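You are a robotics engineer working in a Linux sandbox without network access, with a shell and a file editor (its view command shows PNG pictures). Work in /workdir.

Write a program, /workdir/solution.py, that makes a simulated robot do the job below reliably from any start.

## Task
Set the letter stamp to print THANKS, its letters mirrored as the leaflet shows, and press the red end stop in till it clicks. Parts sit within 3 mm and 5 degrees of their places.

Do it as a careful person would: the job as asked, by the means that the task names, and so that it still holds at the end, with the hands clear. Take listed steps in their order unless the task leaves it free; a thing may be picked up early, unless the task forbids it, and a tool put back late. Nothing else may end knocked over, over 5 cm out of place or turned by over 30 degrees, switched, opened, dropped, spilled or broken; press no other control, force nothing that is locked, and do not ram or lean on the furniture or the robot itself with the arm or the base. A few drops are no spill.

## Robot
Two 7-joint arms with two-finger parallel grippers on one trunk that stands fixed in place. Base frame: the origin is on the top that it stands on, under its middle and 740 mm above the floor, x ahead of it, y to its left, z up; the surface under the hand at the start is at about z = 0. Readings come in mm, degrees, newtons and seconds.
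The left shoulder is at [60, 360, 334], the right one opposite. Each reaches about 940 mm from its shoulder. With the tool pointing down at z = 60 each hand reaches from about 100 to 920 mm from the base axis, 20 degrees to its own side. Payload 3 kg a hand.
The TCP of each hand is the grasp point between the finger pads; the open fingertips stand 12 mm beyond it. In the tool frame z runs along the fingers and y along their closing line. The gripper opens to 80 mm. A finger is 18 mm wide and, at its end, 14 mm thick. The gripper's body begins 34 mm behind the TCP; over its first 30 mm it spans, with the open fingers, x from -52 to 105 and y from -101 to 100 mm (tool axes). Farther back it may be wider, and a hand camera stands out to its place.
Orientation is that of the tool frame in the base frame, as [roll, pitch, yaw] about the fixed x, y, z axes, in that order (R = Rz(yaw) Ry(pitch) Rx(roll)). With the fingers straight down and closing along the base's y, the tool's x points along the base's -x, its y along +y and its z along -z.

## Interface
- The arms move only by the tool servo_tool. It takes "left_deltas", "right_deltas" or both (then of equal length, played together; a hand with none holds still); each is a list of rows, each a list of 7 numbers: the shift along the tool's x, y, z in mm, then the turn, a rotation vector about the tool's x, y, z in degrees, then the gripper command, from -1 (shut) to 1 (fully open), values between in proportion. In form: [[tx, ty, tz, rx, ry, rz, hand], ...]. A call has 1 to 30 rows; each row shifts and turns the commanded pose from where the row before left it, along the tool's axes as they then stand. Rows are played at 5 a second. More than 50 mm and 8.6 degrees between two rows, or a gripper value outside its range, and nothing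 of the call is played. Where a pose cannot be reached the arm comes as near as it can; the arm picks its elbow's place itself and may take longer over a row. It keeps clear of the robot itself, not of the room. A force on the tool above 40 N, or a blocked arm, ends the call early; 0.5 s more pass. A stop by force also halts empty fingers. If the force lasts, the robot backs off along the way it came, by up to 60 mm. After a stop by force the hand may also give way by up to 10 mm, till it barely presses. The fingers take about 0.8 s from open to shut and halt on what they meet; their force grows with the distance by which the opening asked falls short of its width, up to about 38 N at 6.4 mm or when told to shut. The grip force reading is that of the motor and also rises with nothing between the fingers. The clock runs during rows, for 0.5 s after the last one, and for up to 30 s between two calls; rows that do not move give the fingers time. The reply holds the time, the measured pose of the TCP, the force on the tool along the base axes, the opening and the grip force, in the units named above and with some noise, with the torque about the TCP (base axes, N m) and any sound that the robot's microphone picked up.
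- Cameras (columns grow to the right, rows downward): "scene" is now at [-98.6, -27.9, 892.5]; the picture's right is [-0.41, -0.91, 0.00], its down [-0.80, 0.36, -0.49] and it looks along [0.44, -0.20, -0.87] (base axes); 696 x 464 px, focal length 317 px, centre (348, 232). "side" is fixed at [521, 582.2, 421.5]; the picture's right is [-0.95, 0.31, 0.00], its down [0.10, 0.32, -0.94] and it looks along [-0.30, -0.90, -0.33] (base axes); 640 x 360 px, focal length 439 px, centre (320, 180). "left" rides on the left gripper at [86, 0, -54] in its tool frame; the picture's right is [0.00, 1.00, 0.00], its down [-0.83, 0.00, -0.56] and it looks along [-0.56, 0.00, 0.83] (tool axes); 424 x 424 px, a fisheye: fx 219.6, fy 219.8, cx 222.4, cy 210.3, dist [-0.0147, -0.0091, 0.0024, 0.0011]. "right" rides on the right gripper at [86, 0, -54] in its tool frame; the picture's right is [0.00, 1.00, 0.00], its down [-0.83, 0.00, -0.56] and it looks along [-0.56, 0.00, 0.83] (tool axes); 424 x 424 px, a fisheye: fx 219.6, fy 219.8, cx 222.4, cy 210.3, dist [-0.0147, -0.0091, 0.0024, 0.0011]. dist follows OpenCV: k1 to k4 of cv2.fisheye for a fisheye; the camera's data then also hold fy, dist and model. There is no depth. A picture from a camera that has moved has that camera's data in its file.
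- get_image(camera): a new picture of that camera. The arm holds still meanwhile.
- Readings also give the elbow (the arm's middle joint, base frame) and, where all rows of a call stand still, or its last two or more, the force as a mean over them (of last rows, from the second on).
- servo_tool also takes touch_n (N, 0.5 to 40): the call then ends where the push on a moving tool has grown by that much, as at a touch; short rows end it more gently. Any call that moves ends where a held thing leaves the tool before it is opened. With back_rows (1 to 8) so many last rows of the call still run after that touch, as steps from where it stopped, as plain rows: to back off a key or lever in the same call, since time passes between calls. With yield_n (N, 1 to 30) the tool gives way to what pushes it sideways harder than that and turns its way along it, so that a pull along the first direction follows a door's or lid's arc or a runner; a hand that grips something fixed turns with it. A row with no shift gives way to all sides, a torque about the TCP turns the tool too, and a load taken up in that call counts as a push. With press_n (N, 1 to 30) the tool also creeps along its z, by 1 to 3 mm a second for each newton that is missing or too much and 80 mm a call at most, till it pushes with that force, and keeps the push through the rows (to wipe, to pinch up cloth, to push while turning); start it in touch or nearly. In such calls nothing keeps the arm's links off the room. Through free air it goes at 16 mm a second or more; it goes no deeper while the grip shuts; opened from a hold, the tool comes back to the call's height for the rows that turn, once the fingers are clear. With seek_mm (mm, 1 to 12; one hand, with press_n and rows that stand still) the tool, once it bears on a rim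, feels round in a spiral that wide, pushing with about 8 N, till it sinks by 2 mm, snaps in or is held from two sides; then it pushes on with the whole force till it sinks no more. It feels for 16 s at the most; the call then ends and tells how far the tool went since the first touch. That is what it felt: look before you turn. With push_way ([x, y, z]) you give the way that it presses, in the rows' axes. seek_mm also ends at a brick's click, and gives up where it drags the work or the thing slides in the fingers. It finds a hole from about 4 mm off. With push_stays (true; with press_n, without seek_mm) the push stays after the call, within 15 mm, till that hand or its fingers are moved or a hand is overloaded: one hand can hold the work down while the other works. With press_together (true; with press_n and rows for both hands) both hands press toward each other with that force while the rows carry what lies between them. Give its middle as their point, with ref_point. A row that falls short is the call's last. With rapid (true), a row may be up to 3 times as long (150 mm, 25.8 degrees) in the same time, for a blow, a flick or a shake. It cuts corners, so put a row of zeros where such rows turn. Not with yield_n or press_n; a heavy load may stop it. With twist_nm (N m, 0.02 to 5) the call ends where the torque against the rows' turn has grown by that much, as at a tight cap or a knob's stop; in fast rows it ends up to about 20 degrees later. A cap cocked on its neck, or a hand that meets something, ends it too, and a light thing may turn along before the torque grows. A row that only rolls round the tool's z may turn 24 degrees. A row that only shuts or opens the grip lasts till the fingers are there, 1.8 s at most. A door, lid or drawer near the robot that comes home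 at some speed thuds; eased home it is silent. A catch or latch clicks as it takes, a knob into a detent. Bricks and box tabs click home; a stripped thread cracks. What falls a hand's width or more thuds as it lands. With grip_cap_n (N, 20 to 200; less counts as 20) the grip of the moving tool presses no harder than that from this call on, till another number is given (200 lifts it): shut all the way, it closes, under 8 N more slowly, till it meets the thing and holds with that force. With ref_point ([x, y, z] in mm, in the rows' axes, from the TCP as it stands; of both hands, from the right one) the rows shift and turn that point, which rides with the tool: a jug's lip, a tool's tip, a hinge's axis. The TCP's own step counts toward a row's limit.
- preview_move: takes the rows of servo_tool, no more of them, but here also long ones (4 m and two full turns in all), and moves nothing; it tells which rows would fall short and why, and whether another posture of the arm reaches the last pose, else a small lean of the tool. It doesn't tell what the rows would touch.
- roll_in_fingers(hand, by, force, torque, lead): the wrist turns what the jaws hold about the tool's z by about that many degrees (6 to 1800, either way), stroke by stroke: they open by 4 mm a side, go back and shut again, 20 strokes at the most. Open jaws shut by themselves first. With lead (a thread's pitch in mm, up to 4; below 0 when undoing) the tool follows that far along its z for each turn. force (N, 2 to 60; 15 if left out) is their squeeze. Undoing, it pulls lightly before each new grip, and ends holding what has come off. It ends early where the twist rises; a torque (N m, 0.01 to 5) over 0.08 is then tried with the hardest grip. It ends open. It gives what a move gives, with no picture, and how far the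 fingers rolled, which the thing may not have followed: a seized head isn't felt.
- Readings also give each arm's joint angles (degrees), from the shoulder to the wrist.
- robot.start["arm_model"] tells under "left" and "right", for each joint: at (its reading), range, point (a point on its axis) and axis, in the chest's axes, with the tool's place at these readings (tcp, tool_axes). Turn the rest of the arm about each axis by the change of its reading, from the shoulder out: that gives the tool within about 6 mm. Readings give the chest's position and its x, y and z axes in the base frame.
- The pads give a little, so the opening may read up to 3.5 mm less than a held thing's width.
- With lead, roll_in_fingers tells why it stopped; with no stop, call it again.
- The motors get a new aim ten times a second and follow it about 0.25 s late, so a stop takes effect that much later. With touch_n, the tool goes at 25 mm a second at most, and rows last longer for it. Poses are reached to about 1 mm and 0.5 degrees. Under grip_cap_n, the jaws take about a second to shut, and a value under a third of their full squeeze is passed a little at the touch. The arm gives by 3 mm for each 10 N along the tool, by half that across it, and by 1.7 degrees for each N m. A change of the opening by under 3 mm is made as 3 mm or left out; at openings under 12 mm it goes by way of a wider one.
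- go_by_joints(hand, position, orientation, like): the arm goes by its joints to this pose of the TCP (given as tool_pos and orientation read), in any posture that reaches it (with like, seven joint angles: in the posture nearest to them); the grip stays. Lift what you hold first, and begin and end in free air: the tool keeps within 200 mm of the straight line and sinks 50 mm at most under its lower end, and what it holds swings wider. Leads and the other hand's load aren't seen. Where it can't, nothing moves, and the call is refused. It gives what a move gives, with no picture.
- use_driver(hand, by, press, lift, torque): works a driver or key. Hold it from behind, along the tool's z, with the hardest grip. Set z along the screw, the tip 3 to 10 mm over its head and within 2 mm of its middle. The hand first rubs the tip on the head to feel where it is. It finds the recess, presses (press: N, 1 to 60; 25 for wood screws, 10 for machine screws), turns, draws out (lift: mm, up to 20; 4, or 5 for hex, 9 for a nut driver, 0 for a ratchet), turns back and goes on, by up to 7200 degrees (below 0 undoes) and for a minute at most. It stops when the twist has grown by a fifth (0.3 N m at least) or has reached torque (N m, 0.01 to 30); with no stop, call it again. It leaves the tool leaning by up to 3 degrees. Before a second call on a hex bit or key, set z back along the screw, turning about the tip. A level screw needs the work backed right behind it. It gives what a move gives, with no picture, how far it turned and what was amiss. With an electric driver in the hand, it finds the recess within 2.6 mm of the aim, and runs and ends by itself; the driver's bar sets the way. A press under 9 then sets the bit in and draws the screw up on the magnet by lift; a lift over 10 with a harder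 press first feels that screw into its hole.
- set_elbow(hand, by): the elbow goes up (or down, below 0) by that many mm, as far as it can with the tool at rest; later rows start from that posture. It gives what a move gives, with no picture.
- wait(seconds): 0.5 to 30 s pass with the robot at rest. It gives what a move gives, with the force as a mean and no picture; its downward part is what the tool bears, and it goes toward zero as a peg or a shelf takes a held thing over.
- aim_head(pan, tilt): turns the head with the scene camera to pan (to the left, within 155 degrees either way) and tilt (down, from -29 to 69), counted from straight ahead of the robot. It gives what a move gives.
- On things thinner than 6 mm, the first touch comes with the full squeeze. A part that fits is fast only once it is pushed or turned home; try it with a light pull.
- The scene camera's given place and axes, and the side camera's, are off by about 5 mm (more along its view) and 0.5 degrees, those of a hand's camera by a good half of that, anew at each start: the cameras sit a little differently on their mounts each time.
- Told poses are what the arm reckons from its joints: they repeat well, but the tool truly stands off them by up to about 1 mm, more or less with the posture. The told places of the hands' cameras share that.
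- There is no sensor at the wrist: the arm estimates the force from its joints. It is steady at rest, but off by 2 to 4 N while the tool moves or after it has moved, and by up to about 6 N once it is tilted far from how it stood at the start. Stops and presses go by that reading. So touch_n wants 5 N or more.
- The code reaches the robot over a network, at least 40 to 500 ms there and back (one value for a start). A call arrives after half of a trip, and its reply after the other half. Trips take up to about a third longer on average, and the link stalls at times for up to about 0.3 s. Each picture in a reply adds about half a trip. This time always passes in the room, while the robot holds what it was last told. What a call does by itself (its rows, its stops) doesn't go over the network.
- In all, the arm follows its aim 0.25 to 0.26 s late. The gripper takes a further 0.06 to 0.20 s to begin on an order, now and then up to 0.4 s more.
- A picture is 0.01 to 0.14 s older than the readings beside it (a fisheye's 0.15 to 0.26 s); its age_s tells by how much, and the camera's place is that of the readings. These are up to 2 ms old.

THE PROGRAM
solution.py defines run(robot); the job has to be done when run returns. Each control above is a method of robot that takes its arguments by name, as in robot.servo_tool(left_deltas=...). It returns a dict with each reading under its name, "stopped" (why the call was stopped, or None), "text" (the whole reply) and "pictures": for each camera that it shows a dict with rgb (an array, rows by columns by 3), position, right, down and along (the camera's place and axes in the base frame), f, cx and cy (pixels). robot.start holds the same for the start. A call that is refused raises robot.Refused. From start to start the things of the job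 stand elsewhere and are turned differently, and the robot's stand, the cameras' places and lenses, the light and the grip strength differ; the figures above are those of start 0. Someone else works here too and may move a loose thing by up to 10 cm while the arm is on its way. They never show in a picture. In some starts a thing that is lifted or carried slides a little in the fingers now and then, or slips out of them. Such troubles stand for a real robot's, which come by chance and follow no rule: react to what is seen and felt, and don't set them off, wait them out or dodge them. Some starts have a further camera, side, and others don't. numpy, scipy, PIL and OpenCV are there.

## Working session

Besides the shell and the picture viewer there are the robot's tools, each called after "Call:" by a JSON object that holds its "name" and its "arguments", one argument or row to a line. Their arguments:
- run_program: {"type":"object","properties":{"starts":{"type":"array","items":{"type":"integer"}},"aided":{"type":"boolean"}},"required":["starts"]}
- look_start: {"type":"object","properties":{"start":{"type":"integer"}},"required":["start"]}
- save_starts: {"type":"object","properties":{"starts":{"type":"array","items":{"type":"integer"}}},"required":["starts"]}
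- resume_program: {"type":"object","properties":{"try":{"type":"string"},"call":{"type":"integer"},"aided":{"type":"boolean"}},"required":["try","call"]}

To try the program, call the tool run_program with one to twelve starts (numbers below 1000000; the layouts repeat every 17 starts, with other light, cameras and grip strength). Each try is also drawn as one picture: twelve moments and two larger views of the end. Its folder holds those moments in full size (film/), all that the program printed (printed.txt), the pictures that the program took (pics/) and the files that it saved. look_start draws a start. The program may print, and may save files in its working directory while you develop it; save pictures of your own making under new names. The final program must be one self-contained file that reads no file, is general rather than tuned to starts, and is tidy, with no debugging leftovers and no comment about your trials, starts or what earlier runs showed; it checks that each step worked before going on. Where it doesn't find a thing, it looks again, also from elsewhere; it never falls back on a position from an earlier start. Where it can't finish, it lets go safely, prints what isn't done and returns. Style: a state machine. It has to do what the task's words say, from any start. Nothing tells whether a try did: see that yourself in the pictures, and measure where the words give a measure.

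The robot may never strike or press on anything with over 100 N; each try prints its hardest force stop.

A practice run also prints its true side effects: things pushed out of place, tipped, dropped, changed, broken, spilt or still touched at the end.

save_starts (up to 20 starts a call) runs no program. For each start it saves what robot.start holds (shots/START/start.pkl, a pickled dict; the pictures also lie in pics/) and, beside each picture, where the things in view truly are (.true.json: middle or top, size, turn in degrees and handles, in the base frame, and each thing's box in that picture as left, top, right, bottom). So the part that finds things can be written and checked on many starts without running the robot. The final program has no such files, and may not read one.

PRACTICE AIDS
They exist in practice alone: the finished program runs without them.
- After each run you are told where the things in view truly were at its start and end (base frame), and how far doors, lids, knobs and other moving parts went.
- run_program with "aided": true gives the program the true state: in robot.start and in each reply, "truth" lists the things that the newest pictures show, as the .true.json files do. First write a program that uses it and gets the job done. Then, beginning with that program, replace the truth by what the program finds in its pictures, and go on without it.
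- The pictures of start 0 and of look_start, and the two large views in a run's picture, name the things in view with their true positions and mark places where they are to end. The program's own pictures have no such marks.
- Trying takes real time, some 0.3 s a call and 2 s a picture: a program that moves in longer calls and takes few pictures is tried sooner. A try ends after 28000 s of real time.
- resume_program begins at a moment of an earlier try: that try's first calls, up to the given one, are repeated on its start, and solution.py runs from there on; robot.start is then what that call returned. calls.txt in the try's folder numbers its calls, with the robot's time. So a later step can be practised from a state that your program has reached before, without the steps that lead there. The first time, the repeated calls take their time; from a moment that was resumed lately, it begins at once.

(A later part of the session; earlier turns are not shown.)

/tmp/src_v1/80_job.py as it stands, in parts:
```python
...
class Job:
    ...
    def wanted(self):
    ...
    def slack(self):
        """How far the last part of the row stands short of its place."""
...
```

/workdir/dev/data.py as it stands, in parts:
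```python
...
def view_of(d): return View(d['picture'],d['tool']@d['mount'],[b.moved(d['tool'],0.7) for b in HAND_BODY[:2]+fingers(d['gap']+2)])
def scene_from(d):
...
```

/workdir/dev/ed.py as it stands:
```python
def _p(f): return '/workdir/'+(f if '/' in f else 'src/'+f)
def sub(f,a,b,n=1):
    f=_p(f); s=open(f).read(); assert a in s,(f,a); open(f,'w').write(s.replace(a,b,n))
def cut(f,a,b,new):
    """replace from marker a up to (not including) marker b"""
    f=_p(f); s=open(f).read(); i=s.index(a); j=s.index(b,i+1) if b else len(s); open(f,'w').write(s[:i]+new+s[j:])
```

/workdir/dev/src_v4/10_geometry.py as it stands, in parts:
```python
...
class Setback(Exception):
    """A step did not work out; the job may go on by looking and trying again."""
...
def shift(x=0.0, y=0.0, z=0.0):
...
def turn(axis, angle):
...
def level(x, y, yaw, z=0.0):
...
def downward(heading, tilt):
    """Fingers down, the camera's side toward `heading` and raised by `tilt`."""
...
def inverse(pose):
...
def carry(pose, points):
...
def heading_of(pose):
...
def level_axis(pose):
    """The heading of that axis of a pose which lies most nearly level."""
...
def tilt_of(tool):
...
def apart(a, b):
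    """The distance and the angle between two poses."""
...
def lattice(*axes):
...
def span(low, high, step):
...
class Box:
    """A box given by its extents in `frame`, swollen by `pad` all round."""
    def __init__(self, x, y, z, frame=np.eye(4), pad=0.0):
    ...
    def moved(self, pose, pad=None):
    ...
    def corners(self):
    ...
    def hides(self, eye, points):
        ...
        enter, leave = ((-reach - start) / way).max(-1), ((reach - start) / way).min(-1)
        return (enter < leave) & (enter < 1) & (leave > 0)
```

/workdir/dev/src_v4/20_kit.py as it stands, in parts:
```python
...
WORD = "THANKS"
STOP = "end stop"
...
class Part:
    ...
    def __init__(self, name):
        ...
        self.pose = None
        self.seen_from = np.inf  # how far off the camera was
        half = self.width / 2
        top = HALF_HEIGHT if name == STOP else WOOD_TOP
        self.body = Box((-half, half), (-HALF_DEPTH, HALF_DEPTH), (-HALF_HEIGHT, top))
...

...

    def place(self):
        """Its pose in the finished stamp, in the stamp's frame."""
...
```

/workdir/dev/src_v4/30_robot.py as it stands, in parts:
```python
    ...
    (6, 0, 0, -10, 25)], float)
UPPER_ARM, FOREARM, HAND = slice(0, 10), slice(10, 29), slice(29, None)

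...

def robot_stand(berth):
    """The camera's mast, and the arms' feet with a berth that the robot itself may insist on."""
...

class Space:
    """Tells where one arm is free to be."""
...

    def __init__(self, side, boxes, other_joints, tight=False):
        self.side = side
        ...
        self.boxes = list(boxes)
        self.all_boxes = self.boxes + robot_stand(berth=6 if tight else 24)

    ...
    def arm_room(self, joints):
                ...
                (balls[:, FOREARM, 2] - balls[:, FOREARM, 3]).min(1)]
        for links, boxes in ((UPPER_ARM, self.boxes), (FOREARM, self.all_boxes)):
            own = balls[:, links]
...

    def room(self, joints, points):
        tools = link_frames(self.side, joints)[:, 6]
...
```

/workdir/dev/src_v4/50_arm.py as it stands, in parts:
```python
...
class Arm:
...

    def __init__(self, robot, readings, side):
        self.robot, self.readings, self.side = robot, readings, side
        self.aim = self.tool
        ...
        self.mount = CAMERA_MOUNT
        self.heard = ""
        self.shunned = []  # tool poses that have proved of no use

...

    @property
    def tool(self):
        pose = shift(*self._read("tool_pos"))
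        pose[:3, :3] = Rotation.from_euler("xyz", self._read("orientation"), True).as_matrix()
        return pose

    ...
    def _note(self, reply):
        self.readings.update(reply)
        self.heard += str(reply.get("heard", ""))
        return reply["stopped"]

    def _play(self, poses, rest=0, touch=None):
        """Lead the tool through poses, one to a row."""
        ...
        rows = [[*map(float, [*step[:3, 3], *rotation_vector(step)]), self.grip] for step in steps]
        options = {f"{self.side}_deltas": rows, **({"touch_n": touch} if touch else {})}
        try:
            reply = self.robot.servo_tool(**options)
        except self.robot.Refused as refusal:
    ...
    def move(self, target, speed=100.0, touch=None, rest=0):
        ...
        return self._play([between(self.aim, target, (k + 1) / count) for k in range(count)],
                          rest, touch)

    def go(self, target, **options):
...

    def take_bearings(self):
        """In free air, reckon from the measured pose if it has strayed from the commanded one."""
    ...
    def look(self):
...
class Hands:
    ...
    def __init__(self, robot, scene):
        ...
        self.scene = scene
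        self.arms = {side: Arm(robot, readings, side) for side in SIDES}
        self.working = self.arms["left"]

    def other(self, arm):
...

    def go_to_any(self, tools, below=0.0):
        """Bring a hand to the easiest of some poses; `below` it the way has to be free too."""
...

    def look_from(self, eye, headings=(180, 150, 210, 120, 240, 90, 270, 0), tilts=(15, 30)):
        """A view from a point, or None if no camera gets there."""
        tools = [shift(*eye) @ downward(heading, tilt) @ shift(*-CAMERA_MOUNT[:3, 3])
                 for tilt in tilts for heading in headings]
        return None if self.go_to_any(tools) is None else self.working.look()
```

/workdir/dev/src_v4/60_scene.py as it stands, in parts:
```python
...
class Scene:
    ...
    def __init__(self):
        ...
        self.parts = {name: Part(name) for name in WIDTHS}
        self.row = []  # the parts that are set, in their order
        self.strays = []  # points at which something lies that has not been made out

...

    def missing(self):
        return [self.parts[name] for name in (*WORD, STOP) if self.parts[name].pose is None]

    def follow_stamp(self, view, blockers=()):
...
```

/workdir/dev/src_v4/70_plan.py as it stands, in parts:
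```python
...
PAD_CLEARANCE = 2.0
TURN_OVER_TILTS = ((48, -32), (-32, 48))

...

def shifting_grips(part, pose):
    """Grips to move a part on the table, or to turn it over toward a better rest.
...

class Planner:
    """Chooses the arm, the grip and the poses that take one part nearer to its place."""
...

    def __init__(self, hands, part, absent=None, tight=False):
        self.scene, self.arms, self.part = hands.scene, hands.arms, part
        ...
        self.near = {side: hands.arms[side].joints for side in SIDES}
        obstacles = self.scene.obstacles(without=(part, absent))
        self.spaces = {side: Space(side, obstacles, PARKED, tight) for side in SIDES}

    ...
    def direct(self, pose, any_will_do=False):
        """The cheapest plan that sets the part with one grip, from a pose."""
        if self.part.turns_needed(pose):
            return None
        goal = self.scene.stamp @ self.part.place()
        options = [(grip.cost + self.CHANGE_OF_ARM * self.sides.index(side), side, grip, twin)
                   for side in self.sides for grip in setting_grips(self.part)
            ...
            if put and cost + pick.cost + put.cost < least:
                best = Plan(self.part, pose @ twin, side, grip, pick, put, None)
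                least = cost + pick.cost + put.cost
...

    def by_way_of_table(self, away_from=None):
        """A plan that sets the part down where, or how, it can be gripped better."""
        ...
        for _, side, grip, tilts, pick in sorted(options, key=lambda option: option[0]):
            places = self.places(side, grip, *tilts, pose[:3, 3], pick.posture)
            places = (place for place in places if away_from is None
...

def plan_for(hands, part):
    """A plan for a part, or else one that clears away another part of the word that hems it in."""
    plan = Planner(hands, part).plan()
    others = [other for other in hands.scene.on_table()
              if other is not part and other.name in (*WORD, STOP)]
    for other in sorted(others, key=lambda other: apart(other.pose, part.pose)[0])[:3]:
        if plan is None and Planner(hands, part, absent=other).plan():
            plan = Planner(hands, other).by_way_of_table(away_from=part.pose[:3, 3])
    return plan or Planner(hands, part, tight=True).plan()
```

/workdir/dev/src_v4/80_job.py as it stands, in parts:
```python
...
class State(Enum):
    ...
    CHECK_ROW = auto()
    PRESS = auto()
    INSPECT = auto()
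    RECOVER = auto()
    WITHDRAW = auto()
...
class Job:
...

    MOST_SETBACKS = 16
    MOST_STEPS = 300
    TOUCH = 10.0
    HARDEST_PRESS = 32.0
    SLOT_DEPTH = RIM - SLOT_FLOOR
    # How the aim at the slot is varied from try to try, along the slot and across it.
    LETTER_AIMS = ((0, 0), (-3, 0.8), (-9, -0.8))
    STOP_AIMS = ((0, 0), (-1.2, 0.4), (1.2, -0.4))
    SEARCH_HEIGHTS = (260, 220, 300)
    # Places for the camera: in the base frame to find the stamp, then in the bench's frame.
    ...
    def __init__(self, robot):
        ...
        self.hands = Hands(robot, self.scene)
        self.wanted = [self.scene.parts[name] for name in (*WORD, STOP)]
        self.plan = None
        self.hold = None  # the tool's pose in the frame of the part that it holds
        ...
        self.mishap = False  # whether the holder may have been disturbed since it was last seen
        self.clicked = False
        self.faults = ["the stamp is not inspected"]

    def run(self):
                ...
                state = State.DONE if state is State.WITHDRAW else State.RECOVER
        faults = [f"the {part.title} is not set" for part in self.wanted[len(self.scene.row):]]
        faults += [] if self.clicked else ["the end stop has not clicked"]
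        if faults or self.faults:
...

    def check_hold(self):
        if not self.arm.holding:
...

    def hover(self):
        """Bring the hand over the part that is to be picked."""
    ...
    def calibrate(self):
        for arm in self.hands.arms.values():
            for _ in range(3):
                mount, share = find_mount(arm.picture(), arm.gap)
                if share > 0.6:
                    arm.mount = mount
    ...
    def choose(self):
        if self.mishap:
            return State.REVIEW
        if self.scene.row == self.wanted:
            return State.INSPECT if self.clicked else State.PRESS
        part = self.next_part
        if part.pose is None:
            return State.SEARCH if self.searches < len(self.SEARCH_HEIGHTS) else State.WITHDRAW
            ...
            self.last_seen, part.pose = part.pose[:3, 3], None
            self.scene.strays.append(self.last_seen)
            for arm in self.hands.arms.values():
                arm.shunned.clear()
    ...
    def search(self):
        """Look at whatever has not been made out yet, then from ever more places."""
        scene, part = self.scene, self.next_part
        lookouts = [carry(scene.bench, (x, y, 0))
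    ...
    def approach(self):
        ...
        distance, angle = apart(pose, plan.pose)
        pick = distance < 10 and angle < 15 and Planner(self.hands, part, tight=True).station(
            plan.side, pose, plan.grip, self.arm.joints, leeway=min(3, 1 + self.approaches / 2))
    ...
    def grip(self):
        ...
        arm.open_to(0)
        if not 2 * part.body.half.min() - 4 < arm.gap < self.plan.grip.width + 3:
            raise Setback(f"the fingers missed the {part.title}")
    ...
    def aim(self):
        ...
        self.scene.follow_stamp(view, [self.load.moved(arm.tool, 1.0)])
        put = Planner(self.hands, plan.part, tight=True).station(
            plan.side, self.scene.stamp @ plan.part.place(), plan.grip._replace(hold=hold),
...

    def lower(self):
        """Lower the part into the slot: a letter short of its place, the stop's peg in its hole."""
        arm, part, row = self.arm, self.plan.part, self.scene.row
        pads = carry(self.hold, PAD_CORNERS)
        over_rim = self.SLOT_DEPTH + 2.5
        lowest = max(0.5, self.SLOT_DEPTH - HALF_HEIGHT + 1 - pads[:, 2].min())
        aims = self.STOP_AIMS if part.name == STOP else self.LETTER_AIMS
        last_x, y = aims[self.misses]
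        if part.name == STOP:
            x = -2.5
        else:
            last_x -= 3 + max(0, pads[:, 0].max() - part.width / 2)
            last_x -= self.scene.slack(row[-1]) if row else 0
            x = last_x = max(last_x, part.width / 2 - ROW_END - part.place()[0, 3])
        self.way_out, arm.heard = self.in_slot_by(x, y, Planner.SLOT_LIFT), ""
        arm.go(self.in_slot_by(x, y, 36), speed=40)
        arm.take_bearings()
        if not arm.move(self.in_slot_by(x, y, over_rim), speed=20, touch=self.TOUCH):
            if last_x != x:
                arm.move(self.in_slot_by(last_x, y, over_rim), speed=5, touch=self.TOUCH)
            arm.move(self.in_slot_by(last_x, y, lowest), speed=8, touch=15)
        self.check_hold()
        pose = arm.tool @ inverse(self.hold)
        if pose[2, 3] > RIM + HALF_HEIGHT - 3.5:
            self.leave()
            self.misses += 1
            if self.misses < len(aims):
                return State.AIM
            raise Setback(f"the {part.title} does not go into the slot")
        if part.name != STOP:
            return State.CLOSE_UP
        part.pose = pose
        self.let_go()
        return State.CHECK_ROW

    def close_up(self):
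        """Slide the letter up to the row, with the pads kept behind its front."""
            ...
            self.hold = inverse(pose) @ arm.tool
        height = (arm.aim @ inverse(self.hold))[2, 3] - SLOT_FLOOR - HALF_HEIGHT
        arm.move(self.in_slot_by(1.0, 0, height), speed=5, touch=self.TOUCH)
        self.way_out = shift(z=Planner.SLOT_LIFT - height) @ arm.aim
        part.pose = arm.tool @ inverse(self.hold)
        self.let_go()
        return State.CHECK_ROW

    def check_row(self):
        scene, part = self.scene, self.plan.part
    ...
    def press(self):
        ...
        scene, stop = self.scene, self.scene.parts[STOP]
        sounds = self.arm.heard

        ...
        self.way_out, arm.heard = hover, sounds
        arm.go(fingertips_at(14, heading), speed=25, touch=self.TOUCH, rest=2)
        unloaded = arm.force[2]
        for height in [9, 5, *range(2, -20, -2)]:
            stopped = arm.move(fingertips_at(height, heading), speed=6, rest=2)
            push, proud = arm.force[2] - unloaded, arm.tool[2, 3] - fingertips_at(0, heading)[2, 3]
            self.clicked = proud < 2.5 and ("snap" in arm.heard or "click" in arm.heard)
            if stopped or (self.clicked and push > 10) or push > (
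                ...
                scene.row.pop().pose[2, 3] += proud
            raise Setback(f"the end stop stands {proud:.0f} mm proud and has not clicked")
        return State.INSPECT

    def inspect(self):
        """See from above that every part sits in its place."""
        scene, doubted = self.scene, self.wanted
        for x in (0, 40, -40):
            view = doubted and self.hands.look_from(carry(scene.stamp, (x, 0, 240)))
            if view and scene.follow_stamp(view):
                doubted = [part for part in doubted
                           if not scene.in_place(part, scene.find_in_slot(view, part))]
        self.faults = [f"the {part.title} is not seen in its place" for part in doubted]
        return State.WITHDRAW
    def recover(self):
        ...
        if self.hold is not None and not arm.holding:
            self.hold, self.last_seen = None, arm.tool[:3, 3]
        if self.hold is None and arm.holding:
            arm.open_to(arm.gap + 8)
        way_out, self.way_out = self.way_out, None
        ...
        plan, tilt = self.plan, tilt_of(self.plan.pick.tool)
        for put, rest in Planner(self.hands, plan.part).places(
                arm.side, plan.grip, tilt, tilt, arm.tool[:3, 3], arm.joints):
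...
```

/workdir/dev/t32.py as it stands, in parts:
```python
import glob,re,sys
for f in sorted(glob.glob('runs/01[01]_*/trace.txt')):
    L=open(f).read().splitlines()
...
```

View /workdir/v/a.png

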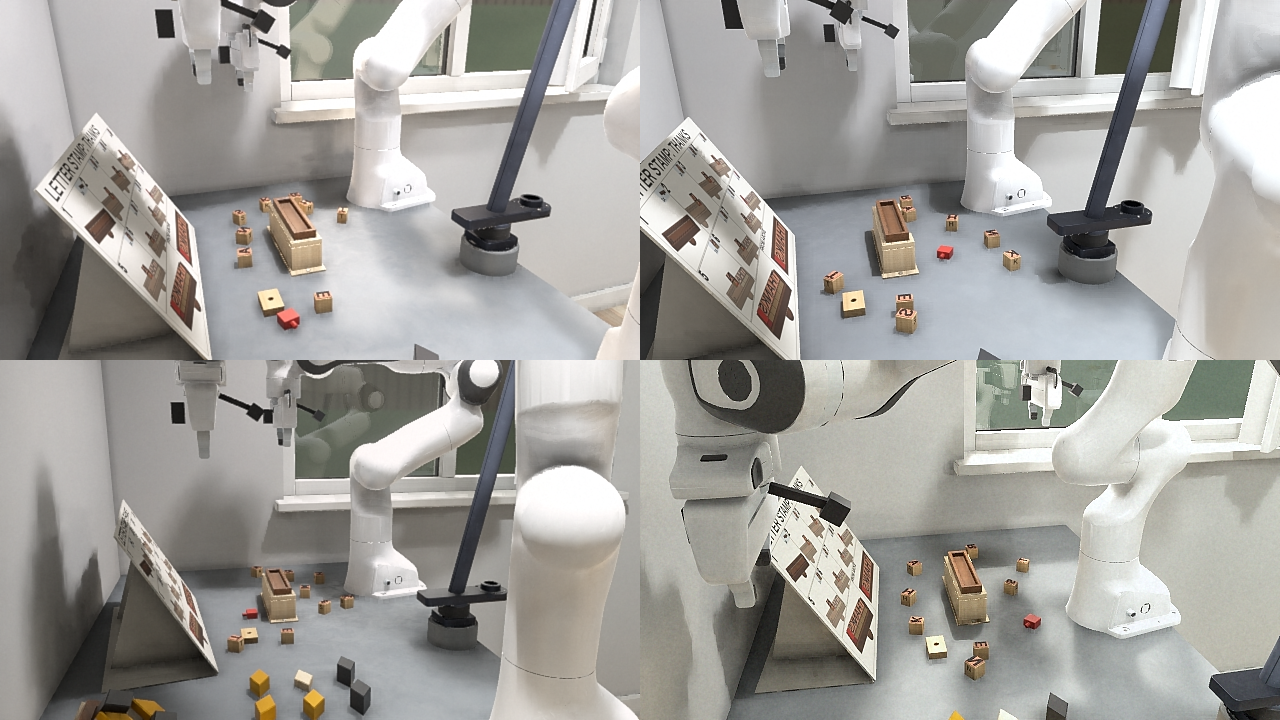

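```bash
cd /workdir && cat > /tmp/p1.py <<'E'
exec(open('/workdir/dev/ed.py').read())
sub('10_geometry.py','''        return (enter < leave) & (enter < 1) & (leave > 0)
''','''        return (enter < leave) & (enter < 1) & (leave > 0)


class Drum(namedtuple("Drum", "x y radius top")):
    """An upright cylinder that stands on the table."""

    def distance(self, points):
        aside = np.hypot(points[..., 0] - self.x, points[..., 1] - self.y) - self.radius
        above = points[..., 2] - self.top
        outside = np.hypot(np.maximum(aside, 0), np.maximum(above, 0))
        return outside + np.minimum(np.maximum(aside, above), 0)
''')
cut('30_robot.py','def robot_stand(berth)','class Space','''# The camera's mast and the arms' feet, with the berth that the robot insists on.
STAND = [Drum(0, 0, 59, 50), Drum(0, 0, 36, 100), Box((-115, 85), (-30, 30), (80, 108), pad=6),
         Box((-20, 20), (-20, 20), (0, 850), shift(z=100) @ turn("y", -11.5), pad=10),
         Box((-160, -60), (-70, 70), (840, 940), pad=20)]
STAND += [solid for x, y, z in SHOULDER.values()
          for solid in (Drum(x, y, 107, 154), Drum(x, y, 76, z),
                        Box((x - 155, x), (y - 95, y + 95), (0, 90), pad=8))]


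''')
sub('30_robot.py','def __init__(self, side, boxes, other_joints, tight=False):','def __init__(self, side, boxes, other_joints):')
sub('30_robot.py','self.boxes + robot_stand(berth=6 if tight else 24)','self.boxes + STAND')
cut('30_robot.py','        for links, boxes in ((UPPER_ARM','    def room(self','''        links, forearm = balls[:, LINKS_ONLY], balls[:, FOREARM]
        room += [(box.distance(links[..., :3]) - links[..., 3]).min(1) for box in self.boxes]
        from_stand = [(solid.distance(forearm[..., :3]) - forearm[..., 3]).min(1)
                      for solid in STAND]
        return np.minimum(np.min(room, 0) - self.LINK_MARGIN, np.min(from_stand, 0))

''')
sub('30_robot.py','UPPER_ARM, FOREARM, HAND = slice(0, 10), slice(10, 29), slice(29, None)','LINKS_ONLY, FOREARM, HAND = slice(0, 29), slice(10, 29), slice(29, None)')
sub('70_plan.py',', absent=None, tight=False):',', absent=None):')
sub('70_plan.py','PARKED, tight)','PARKED)')
sub('70_plan.py','    return plan or Planner(hands, part, tight=True).plan()','    return plan')
sub('80_job.py','Planner(self.hands, part, tight=True)','Planner(self.hands, part)')
sub('80_job.py','Planner(self.hands, plan.part, tight=True)','Planner(self.hands, plan.part)')
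E
python3 /tmp/p1.py && cat > dev/t33.py <<'E'
exec(open('dev/data.py').read())
B=pickle.load(open('dev/bound13.pkl','rb')); pts=hand_points(40)
for side,c,az,rel,z,tilt,r,why in B:
    if 'joint' in why or side!='left': continue
    way=np.array([np.cos(np.radians(az)),np.sin(np.radians(az))])
    tool=shift(*(c+r*way),z)@downward(az+rel,tilt); sp=Space(side,[],PARKED)
    J=postures(side,tool); ar=sp.arm_room(J).max() if len(J) else -99
    m=min(sp.hand_room(tool,pts)[0],ar)
    if m>0 or (m<-8 and z<100 and c[0]): print(c,az,rel,z,tilt,round(r),why[-9:],f'hand {sp.hand_room(tool,pts)[0]:.0f} arm {ar:.0f}')
E
python3 dev/t33.py
```

```text
(60, -360) 0 0 25 0 162 other arm hand 3 arm 10
(60, -360) 0 0 60 0 154 ot's body hand -5 arm -12
(60, -360) 0 0 90 0 162 other arm hand 3 arm -22
(60, -360) 0 0 25 25 209 ot's body hand 20 arm -26
(60, -360) 30 0 90 0 161 ot's body hand 2 arm 8
(60, -360) 30 0 25 25 212 ot's body hand 23 arm -23
(60, -360) 30 90 25 0 209 ot's body hand 1 arm 5
(60, -360) 60 180 110 0 202 other arm hand 2 arm 12
(60, -360) 60 180 130 0 202 other arm hand 17 arm 11
(60, -360) 60 180 180 0 198 other arm hand 13 arm 3
(60, -360) 60 0 25 0 157 ot's body hand -2 arm -21
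(60, -360) 60 0 60 0 161 other arm hand 2 arm -27
(60, -360) 60 0 90 0 167 other arm hand 8 arm -21
(60, -360) 60 0 25 25 212 ot's body hand 23 arm -44
(60, -360) 60 90 25 0 209 ot's body hand 1 arm 5
(60, -360) 90 180 25 -25 231 other arm hand -3 arm -47
(60, -360) 90 0 25 0 163 other arm hand 4 arm -31
(60, -360) 90 0 60 0 186 other arm hand 27 arm -18
(60, -360) 90 0 90 0 192 other arm hand 30 arm -12
(60, -360) 90 0 25 25 231 other arm hand 26 arm -47
(60, -360) 90 90 25 0 290 ot's body hand -16 arm -34
(60, -360) 90 90 60 0 272 ot's body hand -20 arm -36
```

```bash
cd /workdir && cat > /tmp/p2.py <<'E'
exec(open('/workdir/dev/ed.py').read())
sub('30_robot.py','Drum(x, y, 107, 154), Drum(x, y, 76, z)','Drum(x, y, 108, 154), Drum(x, y, 80, z)')
# kit
sub('20_kit.py','''        self.seen_from = np.inf  # how far off the camera was
''','''        self.seen_from = np.inf  # how far off the camera was
        self.home = None  # of a spare letter: where it stood before anything fell
''')
sub('20_kit.py','''    def place(self):''','''    def upset(self):
        """Whether it is a spare letter that no longer stands as it did."""
        return self.home is not None and (
            self.pose is None or np.greater(apart(self.pose, self.home), (35, 20)).any())

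    def place(self):''')
# scene
sub('60_scene.py','''        self.row = []  # the parts that are set, in their order
''','''        self.wanted = [self.parts[name] for name in (*WORD, STOP)]
        self.spares = [part for part in self.parts.values() if part not in self.wanted]
        self.row = []  # the parts that are set, in their order
''')
sub('60_scene.py','''    def missing(self):
        return [self.parts[name] for name in (*WORD, STOP) if self.parts[name].pose is None]
''','''    def to_do(self):
        """The parts that are yet to be set, then the spare letters that are to be put back."""
        return self.wanted[len(self.row):] + [part for part in self.spares if part.upset()]

    def missing(self):
        return [part for part in self.to_do() if part.pose is None]

    def row_before(self, part):
        """The boxes of the row as it will stand when it is a part's turn."""
        return [other.bounds.moved(self.stamp @ other.place(), 2.0)
                for other in self.wanted[:self.wanted.index(part)]]
''')
# plan
cut('70_plan.py','def shifting_grips','class Planner','''def pressing_grips():
    """Poses in which the shut fingers' lowest edge bears on the stop, clear of the last letter."""
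    options = [(0, 0, -4, 0), (180, 0, -4, 0), (0, 35, -4, 150), (0, 55, -4, 200), (0, 72, -4, 250)]
    options += [(heading, tilt, -9, 300) for heading in (90, -90) for tilt in (0, 20, -20)]
    wide, _, long = PAD_CORNERS.max(0)
    for heading, tilt, x, cost in options:
        hold = (shift(x, 0, HALF_HEIGHT) @ downward(heading, tilt)
                @ shift(np.sign(tilt) * wide, 0, -long))
        yield Grip(hold, 2 * HALF_DEPTH, cost)


def shifting_grips(part, pose, cramped=False):
    """Grips to move a part on the table, or to turn it over toward a better rest.

    Each comes with the hand's tilt at letting go and with the tilt at which the part would rest.
    For a cramped place they are more finely graded, and take the part high up and off its middle.
    """
    centre, yaw = pose[:3, 3], level_axis(pose)
    floor = carry(pose, part.corners)[:, 2].min()
    floor = RIM if SLOT_FLOOR - 3 < floor < RIM else floor
    top = carry(pose, part.body.corners())[:, 2].max()
    needed = part.turns_needed(pose)
    leans = (itertools.product(CRAMPED_TILTS, (0, -6, 6)) if cramped else
             itertools.product(SHIFTING_TILTS, [0]))
    leans = list(leans)
    for step in np.arange(0, 360, 7.5 if cramped else 15):
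        heading, skew = yaw + step, abs((step + 45) % 90 - 45)
        frame = level(*centre[:2], heading)
        width = 2 * np.abs(carry(inverse(frame) @ pose, part.corners)[:, 1]).max()
        for tilt, aside in leans:
            height = max(top - 4 * (not cramped), floor + PAD_CLEARANCE + pad_reach(tilt)[1])
            tool = padded_at(carry(frame, (aside, 0, height)), heading, tilt)
            cost = 300 * (needed > 0) + abs(tilt) + (40 + skew) * (skew > 0 or width > 30)
            yield Grip(inverse(pose) @ tool, width, cost + 4 * abs(aside)), tilt, tilt
        for tilt, last in TURN_OVER_TILTS if skew == 0 and width < 31 else ():
            way = np.sign(last - tilt)
            turned = part.resting(downward(0, tilt + 90 * way) @ inverse(downward(heading, tilt))
                                  @ pose)
            if part.turns_needed(turned) < needed:
                aside = way * max(0, PAD_CLEARANCE + 1 + pad_reach(last)[1] - turned[2, 3])
                height = max(centre[2], floor + PAD_CLEARANCE + pad_reach(tilt)[1])
                tool = padded_at(carry(frame, (aside, 0, height)), heading, tilt)
                yield Grip(inverse(pose) @ tool, width, 0), last, tilt + 90 * way


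''')
sub('70_plan.py','''    leans = (itertools.product(CRAMPED_TILTS, (0, -6, 6)) if cramped else
             itertools.product(SHIFTING_TILTS, [0]))
    leans = list(leans)
''','''    leans = lattice(CRAMPED_TILTS, (0, -6, 6)) if cramped else lattice(SHIFTING_TILTS, [0])
''')
sub('70_plan.py','''TURN_OVER_TILTS =''','''SHIFTING_TILTS = (0, 10, 20, 30, 40, 53, -18, -32)
CRAMPED_TILTS = (0, 5, 10, 15, 25, 35, 45, 55, -8, -16, -25, -35)
TURN_OVER_TILTS =''')
sub('70_plan.py','def __init__(self, hands, part, absent=None):','def __init__(self, hands, part, absent=None, more=()):')
sub('70_plan.py','without=(part, absent))','without=(part, absent)) + list(more)')
sub('70_plan.py','''        """The cheapest plan that sets the part with one grip, from a pose."""
        if self.part.turns_needed(pose):
            return None
        goal = self.scene.stamp @ self.part.place()
''','''        """The cheapest plan that brings the part to its place with one grip, from a pose."""
        if self.part.turns_needed(pose):
            return None
        home = self.part.home
        goal = self.scene.stamp @ self.part.place() if home is None else home
''')
sub('70_plan.py','side, grip, pick, put, None)','side, grip, pick, put, home)')
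cut('70_plan.py','    def by_way_of_table','            places = self.places(','''    def picks(self, grips):
        """Where either arm can take the part, in the order of the grips' costs."""
        for grip, *tilts in sorted(grips, key=lambda option: option[0].cost):
            for rank, side in enumerate(self.sides):
                pick = self.station(side, self.part.pose, grip, self.near[side])
                if pick:
                    yield grip.cost + pick.cost + self.CHANGE_OF_ARM * rank, side, grip, tilts, pick

    def can_pick(self):
        return any(self.picks(shifting_grips(self.part, self.part.pose)))

    def pressing(self):
        """The cheapest plan that brings the fingertips down on the stop."""
        options = self.picks((grip, 0, 0) for grip in pressing_grips())
        for _, side, grip, _, pick in sorted(options, key=lambda option: option[0]):
            return Plan(self.part, self.part.pose, side, grip, pick, pick, None)
        return None

    def by_way_of_table(self, away_from=None, cramped=False):
        """A plan that sets the part down where, or how, it can be gripped better."""
        pose = self.part.pose
        options = itertools.islice(self.picks(shifting_grips(self.part, pose, cramped)),
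                                   60 if cramped else 6)
        for _, side, grip, tilts, pick in sorted(options, key=lambda option: option[0]):
''')
cut('70_plan.py','def plan_for',None,'''def plan_for(hands, part):
    """A plan for a part, or else for another one that has to be moved first.

    That is one which the growing row would put out of reach, or one that hems the part in.
    """
    scene = hands.scene
    others = [other for other in scene.on_table() if other is not part and other in scene.wanted]
    for other in others:
        if not Planner(hands, other, more=scene.row_before(other)).can_pick():
            plan = Planner(hands, other).by_way_of_table()
            if plan:
                return plan
    plan = Planner(hands, part).plan()
    for other in sorted(others, key=lambda other: apart(other.pose, part.pose)[0])[:3]:
        if plan is None and Planner(hands, part, absent=other).plan():
            plan = Planner(hands, other).by_way_of_table(away_from=part.pose[:3, 3])
    return plan or Planner(hands, part).by_way_of_table(cramped=True)


''')
E
python3 /tmp/p2.py && cat > dev/t11.py <<'E'
exec(open('dev/data.py').read())
import json,time,types
def truth(k):
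    T={}
    for f in glob.glob(f'shots/{k}/pics/*.true.json'): T.update({t['name']:t for t in json.load(open(f))['things']})
    if k==10: T['stamp holder']={'centre':[325,-472,41]}
    return T
def scene_of(k):
    T=truth(k); sc=Scene(); sc.bench=sc.stamp=level(*T['stamp holder']['centre'][:2],-90)
    lf=T['stamp leaflet']; sc.leaflet=level(*lf['centre'][:2],lf['yaw'])@shift(0,-96)
    for n,t in T.items():
        if 'block' in n: sc.parts[n[7].upper()].pose=level(*t['centre'][:2],t['yaw'],12)
        if 'stop' in n: sc.parts[STOP].pose=level(*t['centre'][:2],t['yaw'],8)@shift(-5)@turn('y',-90)
    if sc.parts['E'].pose is None: sc.parts['E'].pose=sc.bench@level(-210,10,-6,12)
    if sc.parts[STOP].pose is None: sc.parts[STOP].pose=sc.bench@level(-110,-110,-6,8)@turn('y',-90)
    return sc
def fake(sc):
    arms={s:types.SimpleNamespace(joints=PARKED,side=s,shuns=lambda t:False) for s in SIDES}
    return types.SimpleNamespace(scene=sc,arms=arms,working=arms['left'])
def desc(pl): return f' {pl.part.name[0]}:{pl.side[0]}{tilt_of(pl.pick.tool):.0f}'+('*' if pl.rest is not None else '')+('n' if pl.pick.opening<pl.grip.width+10 else '')+('^' if abs(pl.pick.hover[2,3]-pl.pick.tool[2,3]-100)>1 else '')
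if __name__=='__main__':
  for k in map(int,sys.argv[1:]):
    sc=scene_of(k); H=fake(sc); arms=H.arms; active='left'; line=f'{k}:'; t0=time.time()
    for n in [*WORD,STOP]:
        p=sc.parts[n]
        if p.pose is None: line+=f' {n[0]}?'; continue
        for step in range(5):
            pl=plan_for(H,p)
            if pl is None: line+=f' {n[0]}:NONE'; break
            line+=desc(pl)
            arms[active].joints=PARKED; active=pl.side; arms[active].joints=pl.put.posture; H.working=arms[active]
            if pl.rest is None: break
            pl.part.pose=pl.rest
        p.pose=sc.stamp@p.place(); sc.row.append(p)
    pl=Planner(H,p).pressing(); line+=' P'+(desc(pl)+f'h{heading_of(inverse(sc.stamp)@pl.pick.tool):.0f}' if pl else 'NONE')
    print(line,f'{time.time()-t0:.0f}s',flush=True)
E
(python3 dev/t11.py 13 4 10 1 0 2 3 5 > /tmp/a.txt &  python3 dev/t11.py 6 7 8 9 11 12 14 15 16 > /tmp/b.txt; wait); cat /tmp/a.txt /tmp/b.txt
```

```text
13: N:l10*^ T:l36 H:r53* H:r36 A:r36 N:r36 K:l-18* K:l12 S:l0 e:l-18* e:l-10 P e:l0^h180 20s
4: T:l10* T:l0 H:l0*n H:l0 A:l0* A:l-0 N:l0 K:l-12 S:l24 e:r-10 P e:l0^h180 9s
10: T:r36 H:r12 A:r0 N:l24 K:l-18* K:r36 S:r10*^ S:r24^ e:r-18*^ e:r-10^ P e:r72^h0 26s
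1: T:l0 H:l10* H:l-12 A:l0 N:l30* N:l-0 K:l10* K:r24 S:l36^ e:l-10 P e:l0^h180 14s
0: T:l-18* T:l-0 H:l-12 A:l10* A:l12 N:l20* N:l12^ K:l0 S:l12 e:r-18 P e:l0^h180 12s
2: T:l12 H:l0 A:r24 N:l0 K:r53*^ K:l-24 S:l-12 e:l-28 P e:l0^h180 14s
3: T:l0 H:l30*^ H:l-0 A:l0 N:l0 K:l0* K:l12 S:l-32* S:l0 e:l-0* e:l-18 P e:l0^h180 16s
5: T:l10* T:l12 H:l-18* H:l-0 A:l12 N:l0 K:l-24 S:l0 e:l0* e:l-18^ P e:l0^h180 11s
6: T:l0 H:l0 A:l24^ N:l10* N:l12 K:r24 S:r10* S:l0 e:l-28 P e:l0^h180 9s
7: T:l0 H:l-24 A:l12 N:l0 K:l12 S:l24 e:l0* e:l-28 P e:l0^h180 9s
8: T:l20* T:l12 H:l0* H:l0 A:l-32* A:l0 N:l0 K:l36 S:l12 e:r-10 P e:l0^h180 13s
9: T:l0 H:l0 A:l0 N:l24 K:l12 S:l-12 e:r-18 P e:l0^h180 6s
11: T:l-18* T:l24 H:l0* H:l12 A:r-18* A:l24^ N:l0 K:l0 S:l0 e:l-10 P e:l0^h180 17s
12: T:l0* T:l-0 H:l12 A:r24 N:l0 K:l0 S:l30* S:l12 e:l-18 P e:l0^h180 9s
14: T:l0 H:l0 A:l0 N:l0 K:l10* K:l12 S:l0 e:l-18* e:l-10 P e:l0^h180 9s
15: T:l0 H:l-32* H:l36 A:l24 N:l0 K:l0 S:l-12 e:l20* e:l-10 P e:l0^h180 11s
16: T:l36 K:l20* H:l10* H:l12 A:l0* A:l12 N:r36^ K:l-0 S:l-12 e:r-18 P e:l0^h180 19s
```

```bash
cd /workdir && cat > /tmp/p3.py <<'E'
exec(open('/workdir/dev/ed.py').read())
# arm
sub('50_arm.py','''    def __init__(self, robot, readings, side):
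        self.robot, self.readings, self.side = robot, readings, side''','''    def __init__(self, robot, readings, sounds, side):
        self.robot, self.readings, self.sounds, self.side = robot, readings, sounds, side''')
sub('50_arm.py','''        self.heard = ""
''','')
sub('50_arm.py','''        self.heard += str(reply.get("heard", ""))
''','''        self.sounds.append(str(reply.get("heard", "")))
''')
sub('50_arm.py','def _play(self, poses, rest=0, touch=None):','def _play(self, poses, rest=0, **options):')
sub('50_arm.py','''        options = {f"{self.side}_deltas": rows, **({"touch_n": touch} if touch else {})}
        try:
            reply = self.robot.servo_tool(**options)''','''        try:
            reply = self.robot.servo_tool(**{f"{self.side}_deltas": rows}, **options)''')
sub('50_arm.py','''                          rest, touch)
''','''                          rest, **({"touch_n": touch} if touch else {}))
''')
sub('50_arm.py','''    def take_bearings(self):''','''    def seek(self, push, radius):
        """Press straight down, and feel round till the thing in the fingers sinks into its hole."""
        self._play([self.aim], 4, press_n=push, seek_mm=radius,
                   push_way=(-self.tool[2, :3]).tolist())
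        self.aim = self.tool

    def take_bearings(self):''')
sub('50_arm.py','''        self.arms = {side: Arm(robot, readings, side) for side in SIDES}
        self.working = self.arms["left"]
''','''        self.sounds = []
        self.arms = {side: Arm(robot, readings, self.sounds, side) for side in SIDES}
        self.working = self.arms["left"]

    def heard(self, *words):
        return any(word in sound for word in words for sound in self.sounds)
''')
cut('50_arm.py','    def go_to_any',None,'''    def look_from(self, eye, headings=(180, 150, 210, 120, 240, 90, 270, 0), tilts=(15, 30)):
        """A view from a point, by the camera that gets there most easily; None if neither does."""
        tools = [shift(*eye) @ downward(heading, tilt) @ shift(*-CAMERA_MOUNT[:3, 3])
                 for tilt in tilts for heading in headings]
        room_known = self.scene.bench is not None
        for arm in [self.working, self.other(self.working)] if room_known else [self.arms["left"]]:
            idle = PARKED if room_known else self.other(arm).joints
            space, options = Space(arm.side, self.scene.obstacles(), idle), []
            points = hand_points(arm.gap)
            for rank, tool in enumerate(tools):
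                room = min(space.hand_room(tool, points)[0], carry(tool, points)[:, 2].min())
                found = room > 12 and not arm.shuns(tool) and space.posture([tool], arm.joints)
                options += [(found[1] + 12 * rank, found[0])] if found else []
            if options:
                if room_known:
                    self.work_with(arm.side)
                self.working = arm
                self.travel(arm, min(options, key=lambda option: option[0])[1])
                return arm.look()
        return None


''')
# job
sub('80_job.py','''    PRESS = auto()
''','''    PRESS = auto()
    CHECK_SPARES = auto()
''')
cut('80_job.py','    MOST_SETBACKS = 16','    TOUCH = 10.0','''    MOST_SETBACKS = 30
    MOST_STEPS = 600
''')
cut('80_job.py','    # How the aim at the slot','    SEARCH_HEIGHTS','''    SHORT_OF_ROW = (3, 6, 12)  # how far from the row a letter goes into the slot, from try to try
''')
sub('80_job.py','''        self.wanted = [self.scene.parts[name] for name in (*WORD, STOP)]
''','')
sub('80_job.py','''        self.clicked = False
        self.faults''','''        self.falls = 0  # how often a part has slipped out
        self.falls_checked = 0  # and how many of these the spare letters have been seen after
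        self.clicked = False
        self.faults''')
sub('80_job.py','''        faults = [f"the {part.title} is not set" for part in self.wanted[len(self.scene.row):]]
''','''        faults = [f"the {part.title} is not in its place" for part in self.scene.to_do()]
''')
sub('80_job.py','''    @property
    def next_part(self):
        return self.wanted[len(self.scene.row)]

''','')
sub('80_job.py','''        if self.mishap:
            return State.REVIEW
        if self.scene.row == self.wanted:
            return State.INSPECT if self.clicked else State.PRESS
        part = self.next_part
''','''        scene = self.scene
        for spare in scene.spares if self.falls == 0 else ():
            spare.home = spare.pose
        if self.mishap:
            return State.REVIEW
        if scene.row == scene.wanted and not self.clicked:
            return State.PRESS
        if not scene.to_do():
            return State.INSPECT if self.falls_checked == self.falls else State.CHECK_SPARES
        part = scene.to_do()[0]
''')
sub('80_job.py','''            self.scene.strays.append(self.last_seen)
            for arm''','''            scene.strays.append(self.last_seen)
            for arm''')
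sub('80_job.py','scene, part = self.scene, self.next_part','scene, part = self.scene, self.scene.to_do()[0]')
cut('80_job.py','    def lower(self):','        if part.name != STOP:\n            return State.CLOSE_UP','''    def lower(self):
        """Lower the part into the slot: a letter short of its place, the stop's peg in its hole."""
        arm, part, row = self.arm, self.plan.part, self.scene.row
        pads = carry(self.hold, PAD_CORNERS)
        over_rim = self.SLOT_DEPTH + 2.5
        lowest = max(0.5, self.SLOT_DEPTH - HALF_HEIGHT + 1 - pads[:, 2].min())
        if part.name == STOP:
            x, last_x = -2.5, 0
        else:
            x = -self.SHORT_OF_ROW[self.misses] - max(0, pads[:, 0].max() - part.width / 2)
            x -= self.scene.slack(row[-1]) if row else 0
            x = last_x = max(x, part.width / 2 - ROW_END - part.place()[0, 3])
        self.way_out = self.in_slot_by(x, 0, Planner.SLOT_LIFT)
        self.hands.sounds.clear()
        arm.go(self.in_slot_by(x, 0, 36), speed=40)
        arm.take_bearings()
        if not arm.move(self.in_slot_by(x, 0, over_rim), speed=20, touch=self.TOUCH):
            if last_x != x:
                arm.move(self.in_slot_by(last_x, 0, over_rim), speed=5, touch=self.TOUCH)
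            arm.move(self.in_slot_by(last_x, 0, lowest), speed=8, touch=self.TOUCH)
        self.check_hold()
        if lowest + 2.5 < self.height_in_slot(arm.tool) < over_rim + 1:
            arm.seek(self.TOUCH, 2 + self.misses)
            self.check_hold()
        if self.height_in_slot(arm.tool) > self.SLOT_DEPTH - 3.5:
            self.leave()
            self.misses += 1
            if self.misses < len(self.SHORT_OF_ROW):
                return State.AIM
            raise Setback(f"the {part.title} does not go into the slot")
''')
sub('80_job.py','''        part.pose = pose
        self.let_go()
        return State.CHECK_ROW

    def close_up''','''        part.pose = arm.tool @ inverse(self.hold)
        self.let_go()
        return State.CHECK_ROW

    def close_up''')
sub('80_job.py','''        height = (arm.aim @ inverse(self.hold))[2, 3] - SLOT_FLOOR - HALF_HEIGHT
''','''        height = self.height_in_slot(arm.aim)
''')
sub('80_job.py','''    def hover(self):''','''    def height_in_slot(self, tool):
        """How far the part in hand is above the slot's floor with the tool at a pose."""
        return (tool @ inverse(self.hold))[2, 3] - SLOT_FLOOR - HALF_HEIGHT

    def hover(self):''')
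cut('80_job.py','        sounds = self.arm.heard','        arm.go(fingertips_at(14','''        self.plan = Planner(self.hands, stop).pressing()
        if self.plan is None:
            raise self.out_of_reach(stop)
        self.hover()
        arm = self.arm
        scene.follow_stamp(arm.look())
        arm.open_to(0)

        def fingertips_at(height):
            return scene.stamp @ shift(z=height) @ stop.place() @ self.plan.grip.hold

        self.way_out = fingertips_at(Planner.SLOT_LIFT)
''')
sub('80_job.py','fingertips_at(14, heading)','fingertips_at(14)')
sub('80_job.py','fingertips_at(height, heading), speed','fingertips_at(height), speed')
sub('80_job.py','fingertips_at(0, heading)','fingertips_at(0)')
sub('80_job.py','("snap" in arm.heard or "click" in arm.heard)','self.hands.heard("snap", "click")')
sub('80_job.py','''mm proud and has not clicked")
        return State.INSPECT
''','''mm proud and has not clicked")
        return State.CHOOSE

    def check_spares(self):
        """See whether a falling part has upset a spare letter."""
        self.falls_checked = self.falls
        for spare in self.scene.spares:
            if spare.home is not None:
                spare.seen_from = np.inf
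                self.look_at_table(spare.home[:3, 3], 220)
        return State.CHOOSE
''')
sub('80_job.py','scene, doubted = self.scene, self.wanted','scene, doubted = self.scene, self.scene.wanted')
sub('80_job.py','''            for arm in self.hands.arms.values():
                arm.shunned.clear()
            raise Setback(f"no grip reaches the {part.title}")
''','''            raise self.out_of_reach(part)
''')
sub('80_job.py','''    def check_hold(self):''','''    def out_of_reach(self, part):
        """The setback that no plan is left; poses that have failed get another chance."""
        for arm in self.hands.arms.values():
            arm.shunned.clear()
        return Setback(f"no hand reaches the {part.title}")

    def check_hold(self):''')
sub('80_job.py','''            self.hold, self.last_seen = None, arm.tool[:3, 3]
''','''            self.hold, self.last_seen = None, arm.tool[:3, 3]
            self.falls += 1
''')
sub('80_job.py','if not 2 * part.body.half.min() - 4 < arm.gap <','if not min(WIDTHS.values()) - 4 < arm.gap <')
E
python3 /tmp/p3.py && grep -n "wanted\|next_part\|heard" src/*.py | cut -c1-140 && dev/build.sh
```

```text
src/30_robot.py:93:        wanted, given = seen_from(straight, straight[:, :3, 3]), seen_from(axes, reach)
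src/30_robot.py:94:        opening = np.arccos(wanted[:, 2] / np.hypot(given[:, 0], given[:, 1]))
src/30_robot.py:99:            twist = np.arctan2(wanted[:, 1], wanted[:, 0]) - np.arctan2(got[:, 1], got[:, 0])
src/50_arm.py:46:        self.sounds.append(str(reply.get("heard", "")))
src/50_arm.py:145:    def heard(self, *words):
src/60_scene.py:18:        self.wanted = [self.parts[name] for name in (*WORD, STOP)]
src/60_scene.py:19:        self.spares = [part for part in self.parts.values() if part not in self.wanted]
src/60_scene.py:58:        return self.wanted[len(self.row):] + [part for part in self.spares if part.upset()]
src/60_scene.py:66:                for other in self.wanted[:self.wanted.index(part)]]
src/70_plan.py:228:    others = [other for other in scene.on_table() if other is not part and other in scene.wanted]
src/80_job.py:176:        if scene.row == scene.wanted and not self.clicked:
src/80_job.py:395:            self.clicked = proud < 2.5 and self.hands.heard("snap", "click")
src/80_job.py:417:        scene, doubted = self.scene, self.scene.wanted
2055 solution.py
```

```bash
cd /workdir && python3 - <<'E'
exec(open('/workdir/dev/ed.py').read())
sub('80_job.py','''        for spare in scene.spares if self.falls == 0 else ():
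            spare.home = spare.pose
''','''        if self.falls == 0:
            scene.note_homes()
''')
sub('60_scene.py','''    def to_do(self):''','''    def note_homes(self):
        for spare in self.spares:
            standing = spare.pose is not None and not spare.turns_needed(spare.pose)
            spare.home = spare.pose if standing else None

    def to_do(self):''')
E
cat > dev/t34.py <<'E'
exec(open('dev/data.py').read())
def variants(v,dist):
    L=v.rgb[...,0].copy(); k=int(7*v.focal[0]/dist)|1
    K=cv2.getStructuringElement(cv2.MORPH_ELLIPSE,(k,k))
    C=cv2.morphologyEx(L,cv2.MORPH_CLOSE,K)
    return dict(plain=L,log=60*np.log(L+10),close=150*(L+5)/(C+5),half=12*(L+5)/np.sqrt(C+5))
res={}
for run in sorted(glob.glob('runs/01[01]_*')):
    V=load(run[5:])
    for i,d in enumerate(V):
        if d['state'] not in('check_row','inspect'): continue
        sc=scene_from(d); v=view_of(d); sc.follow_stamp(v)
        for n in ([d['part']] if d['state']=='check_row' else WORD):
            if n==STOP: continue
            part=sc.parts[n]; place=sc.stamp@part.place(); bl=sc.blockers(part)
            shifts = lattice(span(-12, 3, 1), [0], [0]) @ place[:3, :3].T
            row={}
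            for name,im in variants(v,np.linalg.norm(place[:3,3]-v.eye)).items():
                v.light=im
                s=refine(v,recognise(v,[(part,place)],shifts,bl)[0],place,(2,.5,1,1,1,1),bl).score
                riv=[(p,place@turn('z',y)) for p in sc.parts.values() if p.name!=STOP for y in (0,180) if p is not part or (y and len(p.twins)==1)]
                row[name]=(s,recognise(v,riv,shifts,bl)[0].score)
            res[run[5:],i,n]=row
for name in ('plain','log','close','half'):
    s=np.array([r[name] for r in res.values()])
    print(name,len(s),'true',np.percentile(s[:,0],[0,1,3,10,50]),'rival',np.percentile(s[:,1],[50,90,99,100]),'margin',np.percentile(s[:,0]-s[:,1],[0,1,3,10,50]))
for k,r in res.items():
    if min(x[0] for x in r.values())<0.8: print(k,{n:np.round(x,2).tolist() for n,x in r.items()})
E
python3 dev/t34.py
```

```text
plain 201 true [0.71 0.77 0.84 0.94 0.97] rival [0.68 0.9  0.93 0.94] margin [0.02 0.03 0.04 0.06 0.28]
log 201 true [0.75 0.81 0.85 0.92 0.96] rival [0.68 0.89 0.92 0.93] margin [0.02 0.03 0.03 0.06 0.28]
close 201 true [0.7  0.75 0.76 0.85 0.94] rival [0.66 0.9  0.93 0.93] margin [0.02 0.03 0.03 0.05 0.26]
half 201 true [0.85 0.86 0.88 0.93 0.97] rival [0.68 0.9  0.93 0.94] margin [0.02 0.03 0.04 0.05 0.29]
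('010_start201', 16, 'N') {'plain': [0.95, 0.72], 'log': [0.94, 0.72], 'close': [0.75, 0.63], 'half': [0.92, 0.72]}
('010_start202', 21, 'N') {'plain': [0.94, 0.7], 'log': [0.95, 0.69], 'close': [0.75, 0.6], 'half': [0.93, 0.7]}
('010_start203', 19, 'N') {'plain': [0.95, 0.71], 'log': [0.95, 0.7], 'close': [0.73, 0.55], 'half': [0.94, 0.71]}
('010_start205', 19, 'N') {'plain': [0.96, 0.69], 'log': [0.94, 0.67], 'close': [0.8, 0.57], 'half': [0.94, 0.67]}
('010_start206', 25, 'S') {'plain': [0.77, 0.71], 'log': [0.85, 0.79], 'close': [0.93, 0.88], 'half': [0.88, 0.82]}
('010_start208', 20, 'N') {'plain': [0.97, 0.74], 'log': [0.97, 0.73], 'close': [0.79, 0.68], 'half': [0.96, 0.76]}
('010_start208', 23, 'K') {'plain': [0.95, 0.58], 'log': [0.94, 0.57], 'close': [0.76, 0.61], 'half': [0.92, 0.55]}
('010_start209', 19, 'N') {'plain': [0.97, 0.7], 'log': [0.96, 0.69], 'close': [0.7, 0.62], 'half': [0.94, 0.69]}
('010_start209', 25, 'K') {'plain': [0.95, 0.65], 'log': [0.93, 0.63], 'close': [0.79, 0.6], 'half': [0.91, 0.62]}
('011_start207', 20, 'N') {'plain': [0.97, 0.73], 'log': [0.96, 0.72], 'close': [0.78, 0.65], 'half': [0.95, 0.74]}
('011_start300', 26, 'N') {'plain': [0.96, 0.7], 'log': [0.96, 0.69], 'close': [0.76, 0.64], 'half': [0.94, 0.71]}
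('011_start307', 25, 'K') {'plain': [0.8, 0.44], 'log': [0.81, 0.42], 'close': [0.83, 0.5], 'half': [0.86, 0.44]}
('011_start307', 28, 'S') {'plain': [0.74, 0.72], 'log': [0.77, 0.75], 'close': [0.91, 0.88], 'half': [0.85, 0.82]}
('011_start316', 7, 'T') {'plain': [0.71, 0.66], 'log': [0.75, 0.69], 'close': [0.96, 0.61], 'half': [0.85, 0.67]}
('011_start316', 83, 'N') {'plain': [0.97, 0.71], 'log': [0.97, 0.7], 'close': [0.76, 0.57], 'half': [0.96, 0.7]}
```

```bash
cd /workdir && python3 - <<'E'
s=open('dev/t34.py').read()
i=s.index('def variants'); j=s.index('res={}')
s=s[:i]+'''def variants(v,dist):
    L=v.rgb[...,0].copy(); out={}
    for mm,e in ((7,.5),(10,.5),(10,.7),(10,1),(13,.7)):
        k=int(mm*v.focal[0]/dist)|1
        C=cv2.morphologyEx(L,cv2.MORPH_CLOSE,cv2.getStructuringElement(cv2.MORPH_ELLIPSE,(k,k)))
        out[mm,e]=L*(128/(C+5))**e
    return out
'''+s[j:]
s=s.replace("for name in ('plain','log','close','half'):","for name in row:").replace("<0.8: print","<0.0: print")
open('dev/t34.py','w').write(s)
E
python3 dev/t34.py
```

```text
(7, 0.5) 201 true [0.84 0.86 0.88 0.93 0.97] rival [0.68 0.9  0.93 0.94] margin [0.02 0.03 0.04 0.05 0.29]
(10, 0.5) 201 true [0.83 0.86 0.88 0.94 0.97] rival [0.68 0.9  0.93 0.94] margin [0.03 0.03 0.04 0.06 0.29]
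(10, 0.7) 201 true [0.87 0.88 0.9  0.94 0.97] rival [0.68 0.9  0.93 0.94] margin [0.02 0.03 0.04 0.06 0.29]
(10, 1) 201 true [0.86 0.87 0.89 0.94 0.97] rival [0.69 0.91 0.93 0.94] margin [0.02 0.03 0.04 0.05 0.28]
(13, 0.7) 201 true [0.87 0.88 0.9  0.94 0.97] rival [0.68 0.9  0.93 0.94] margin [0.02 0.03 0.04 0.06 0.29]
```

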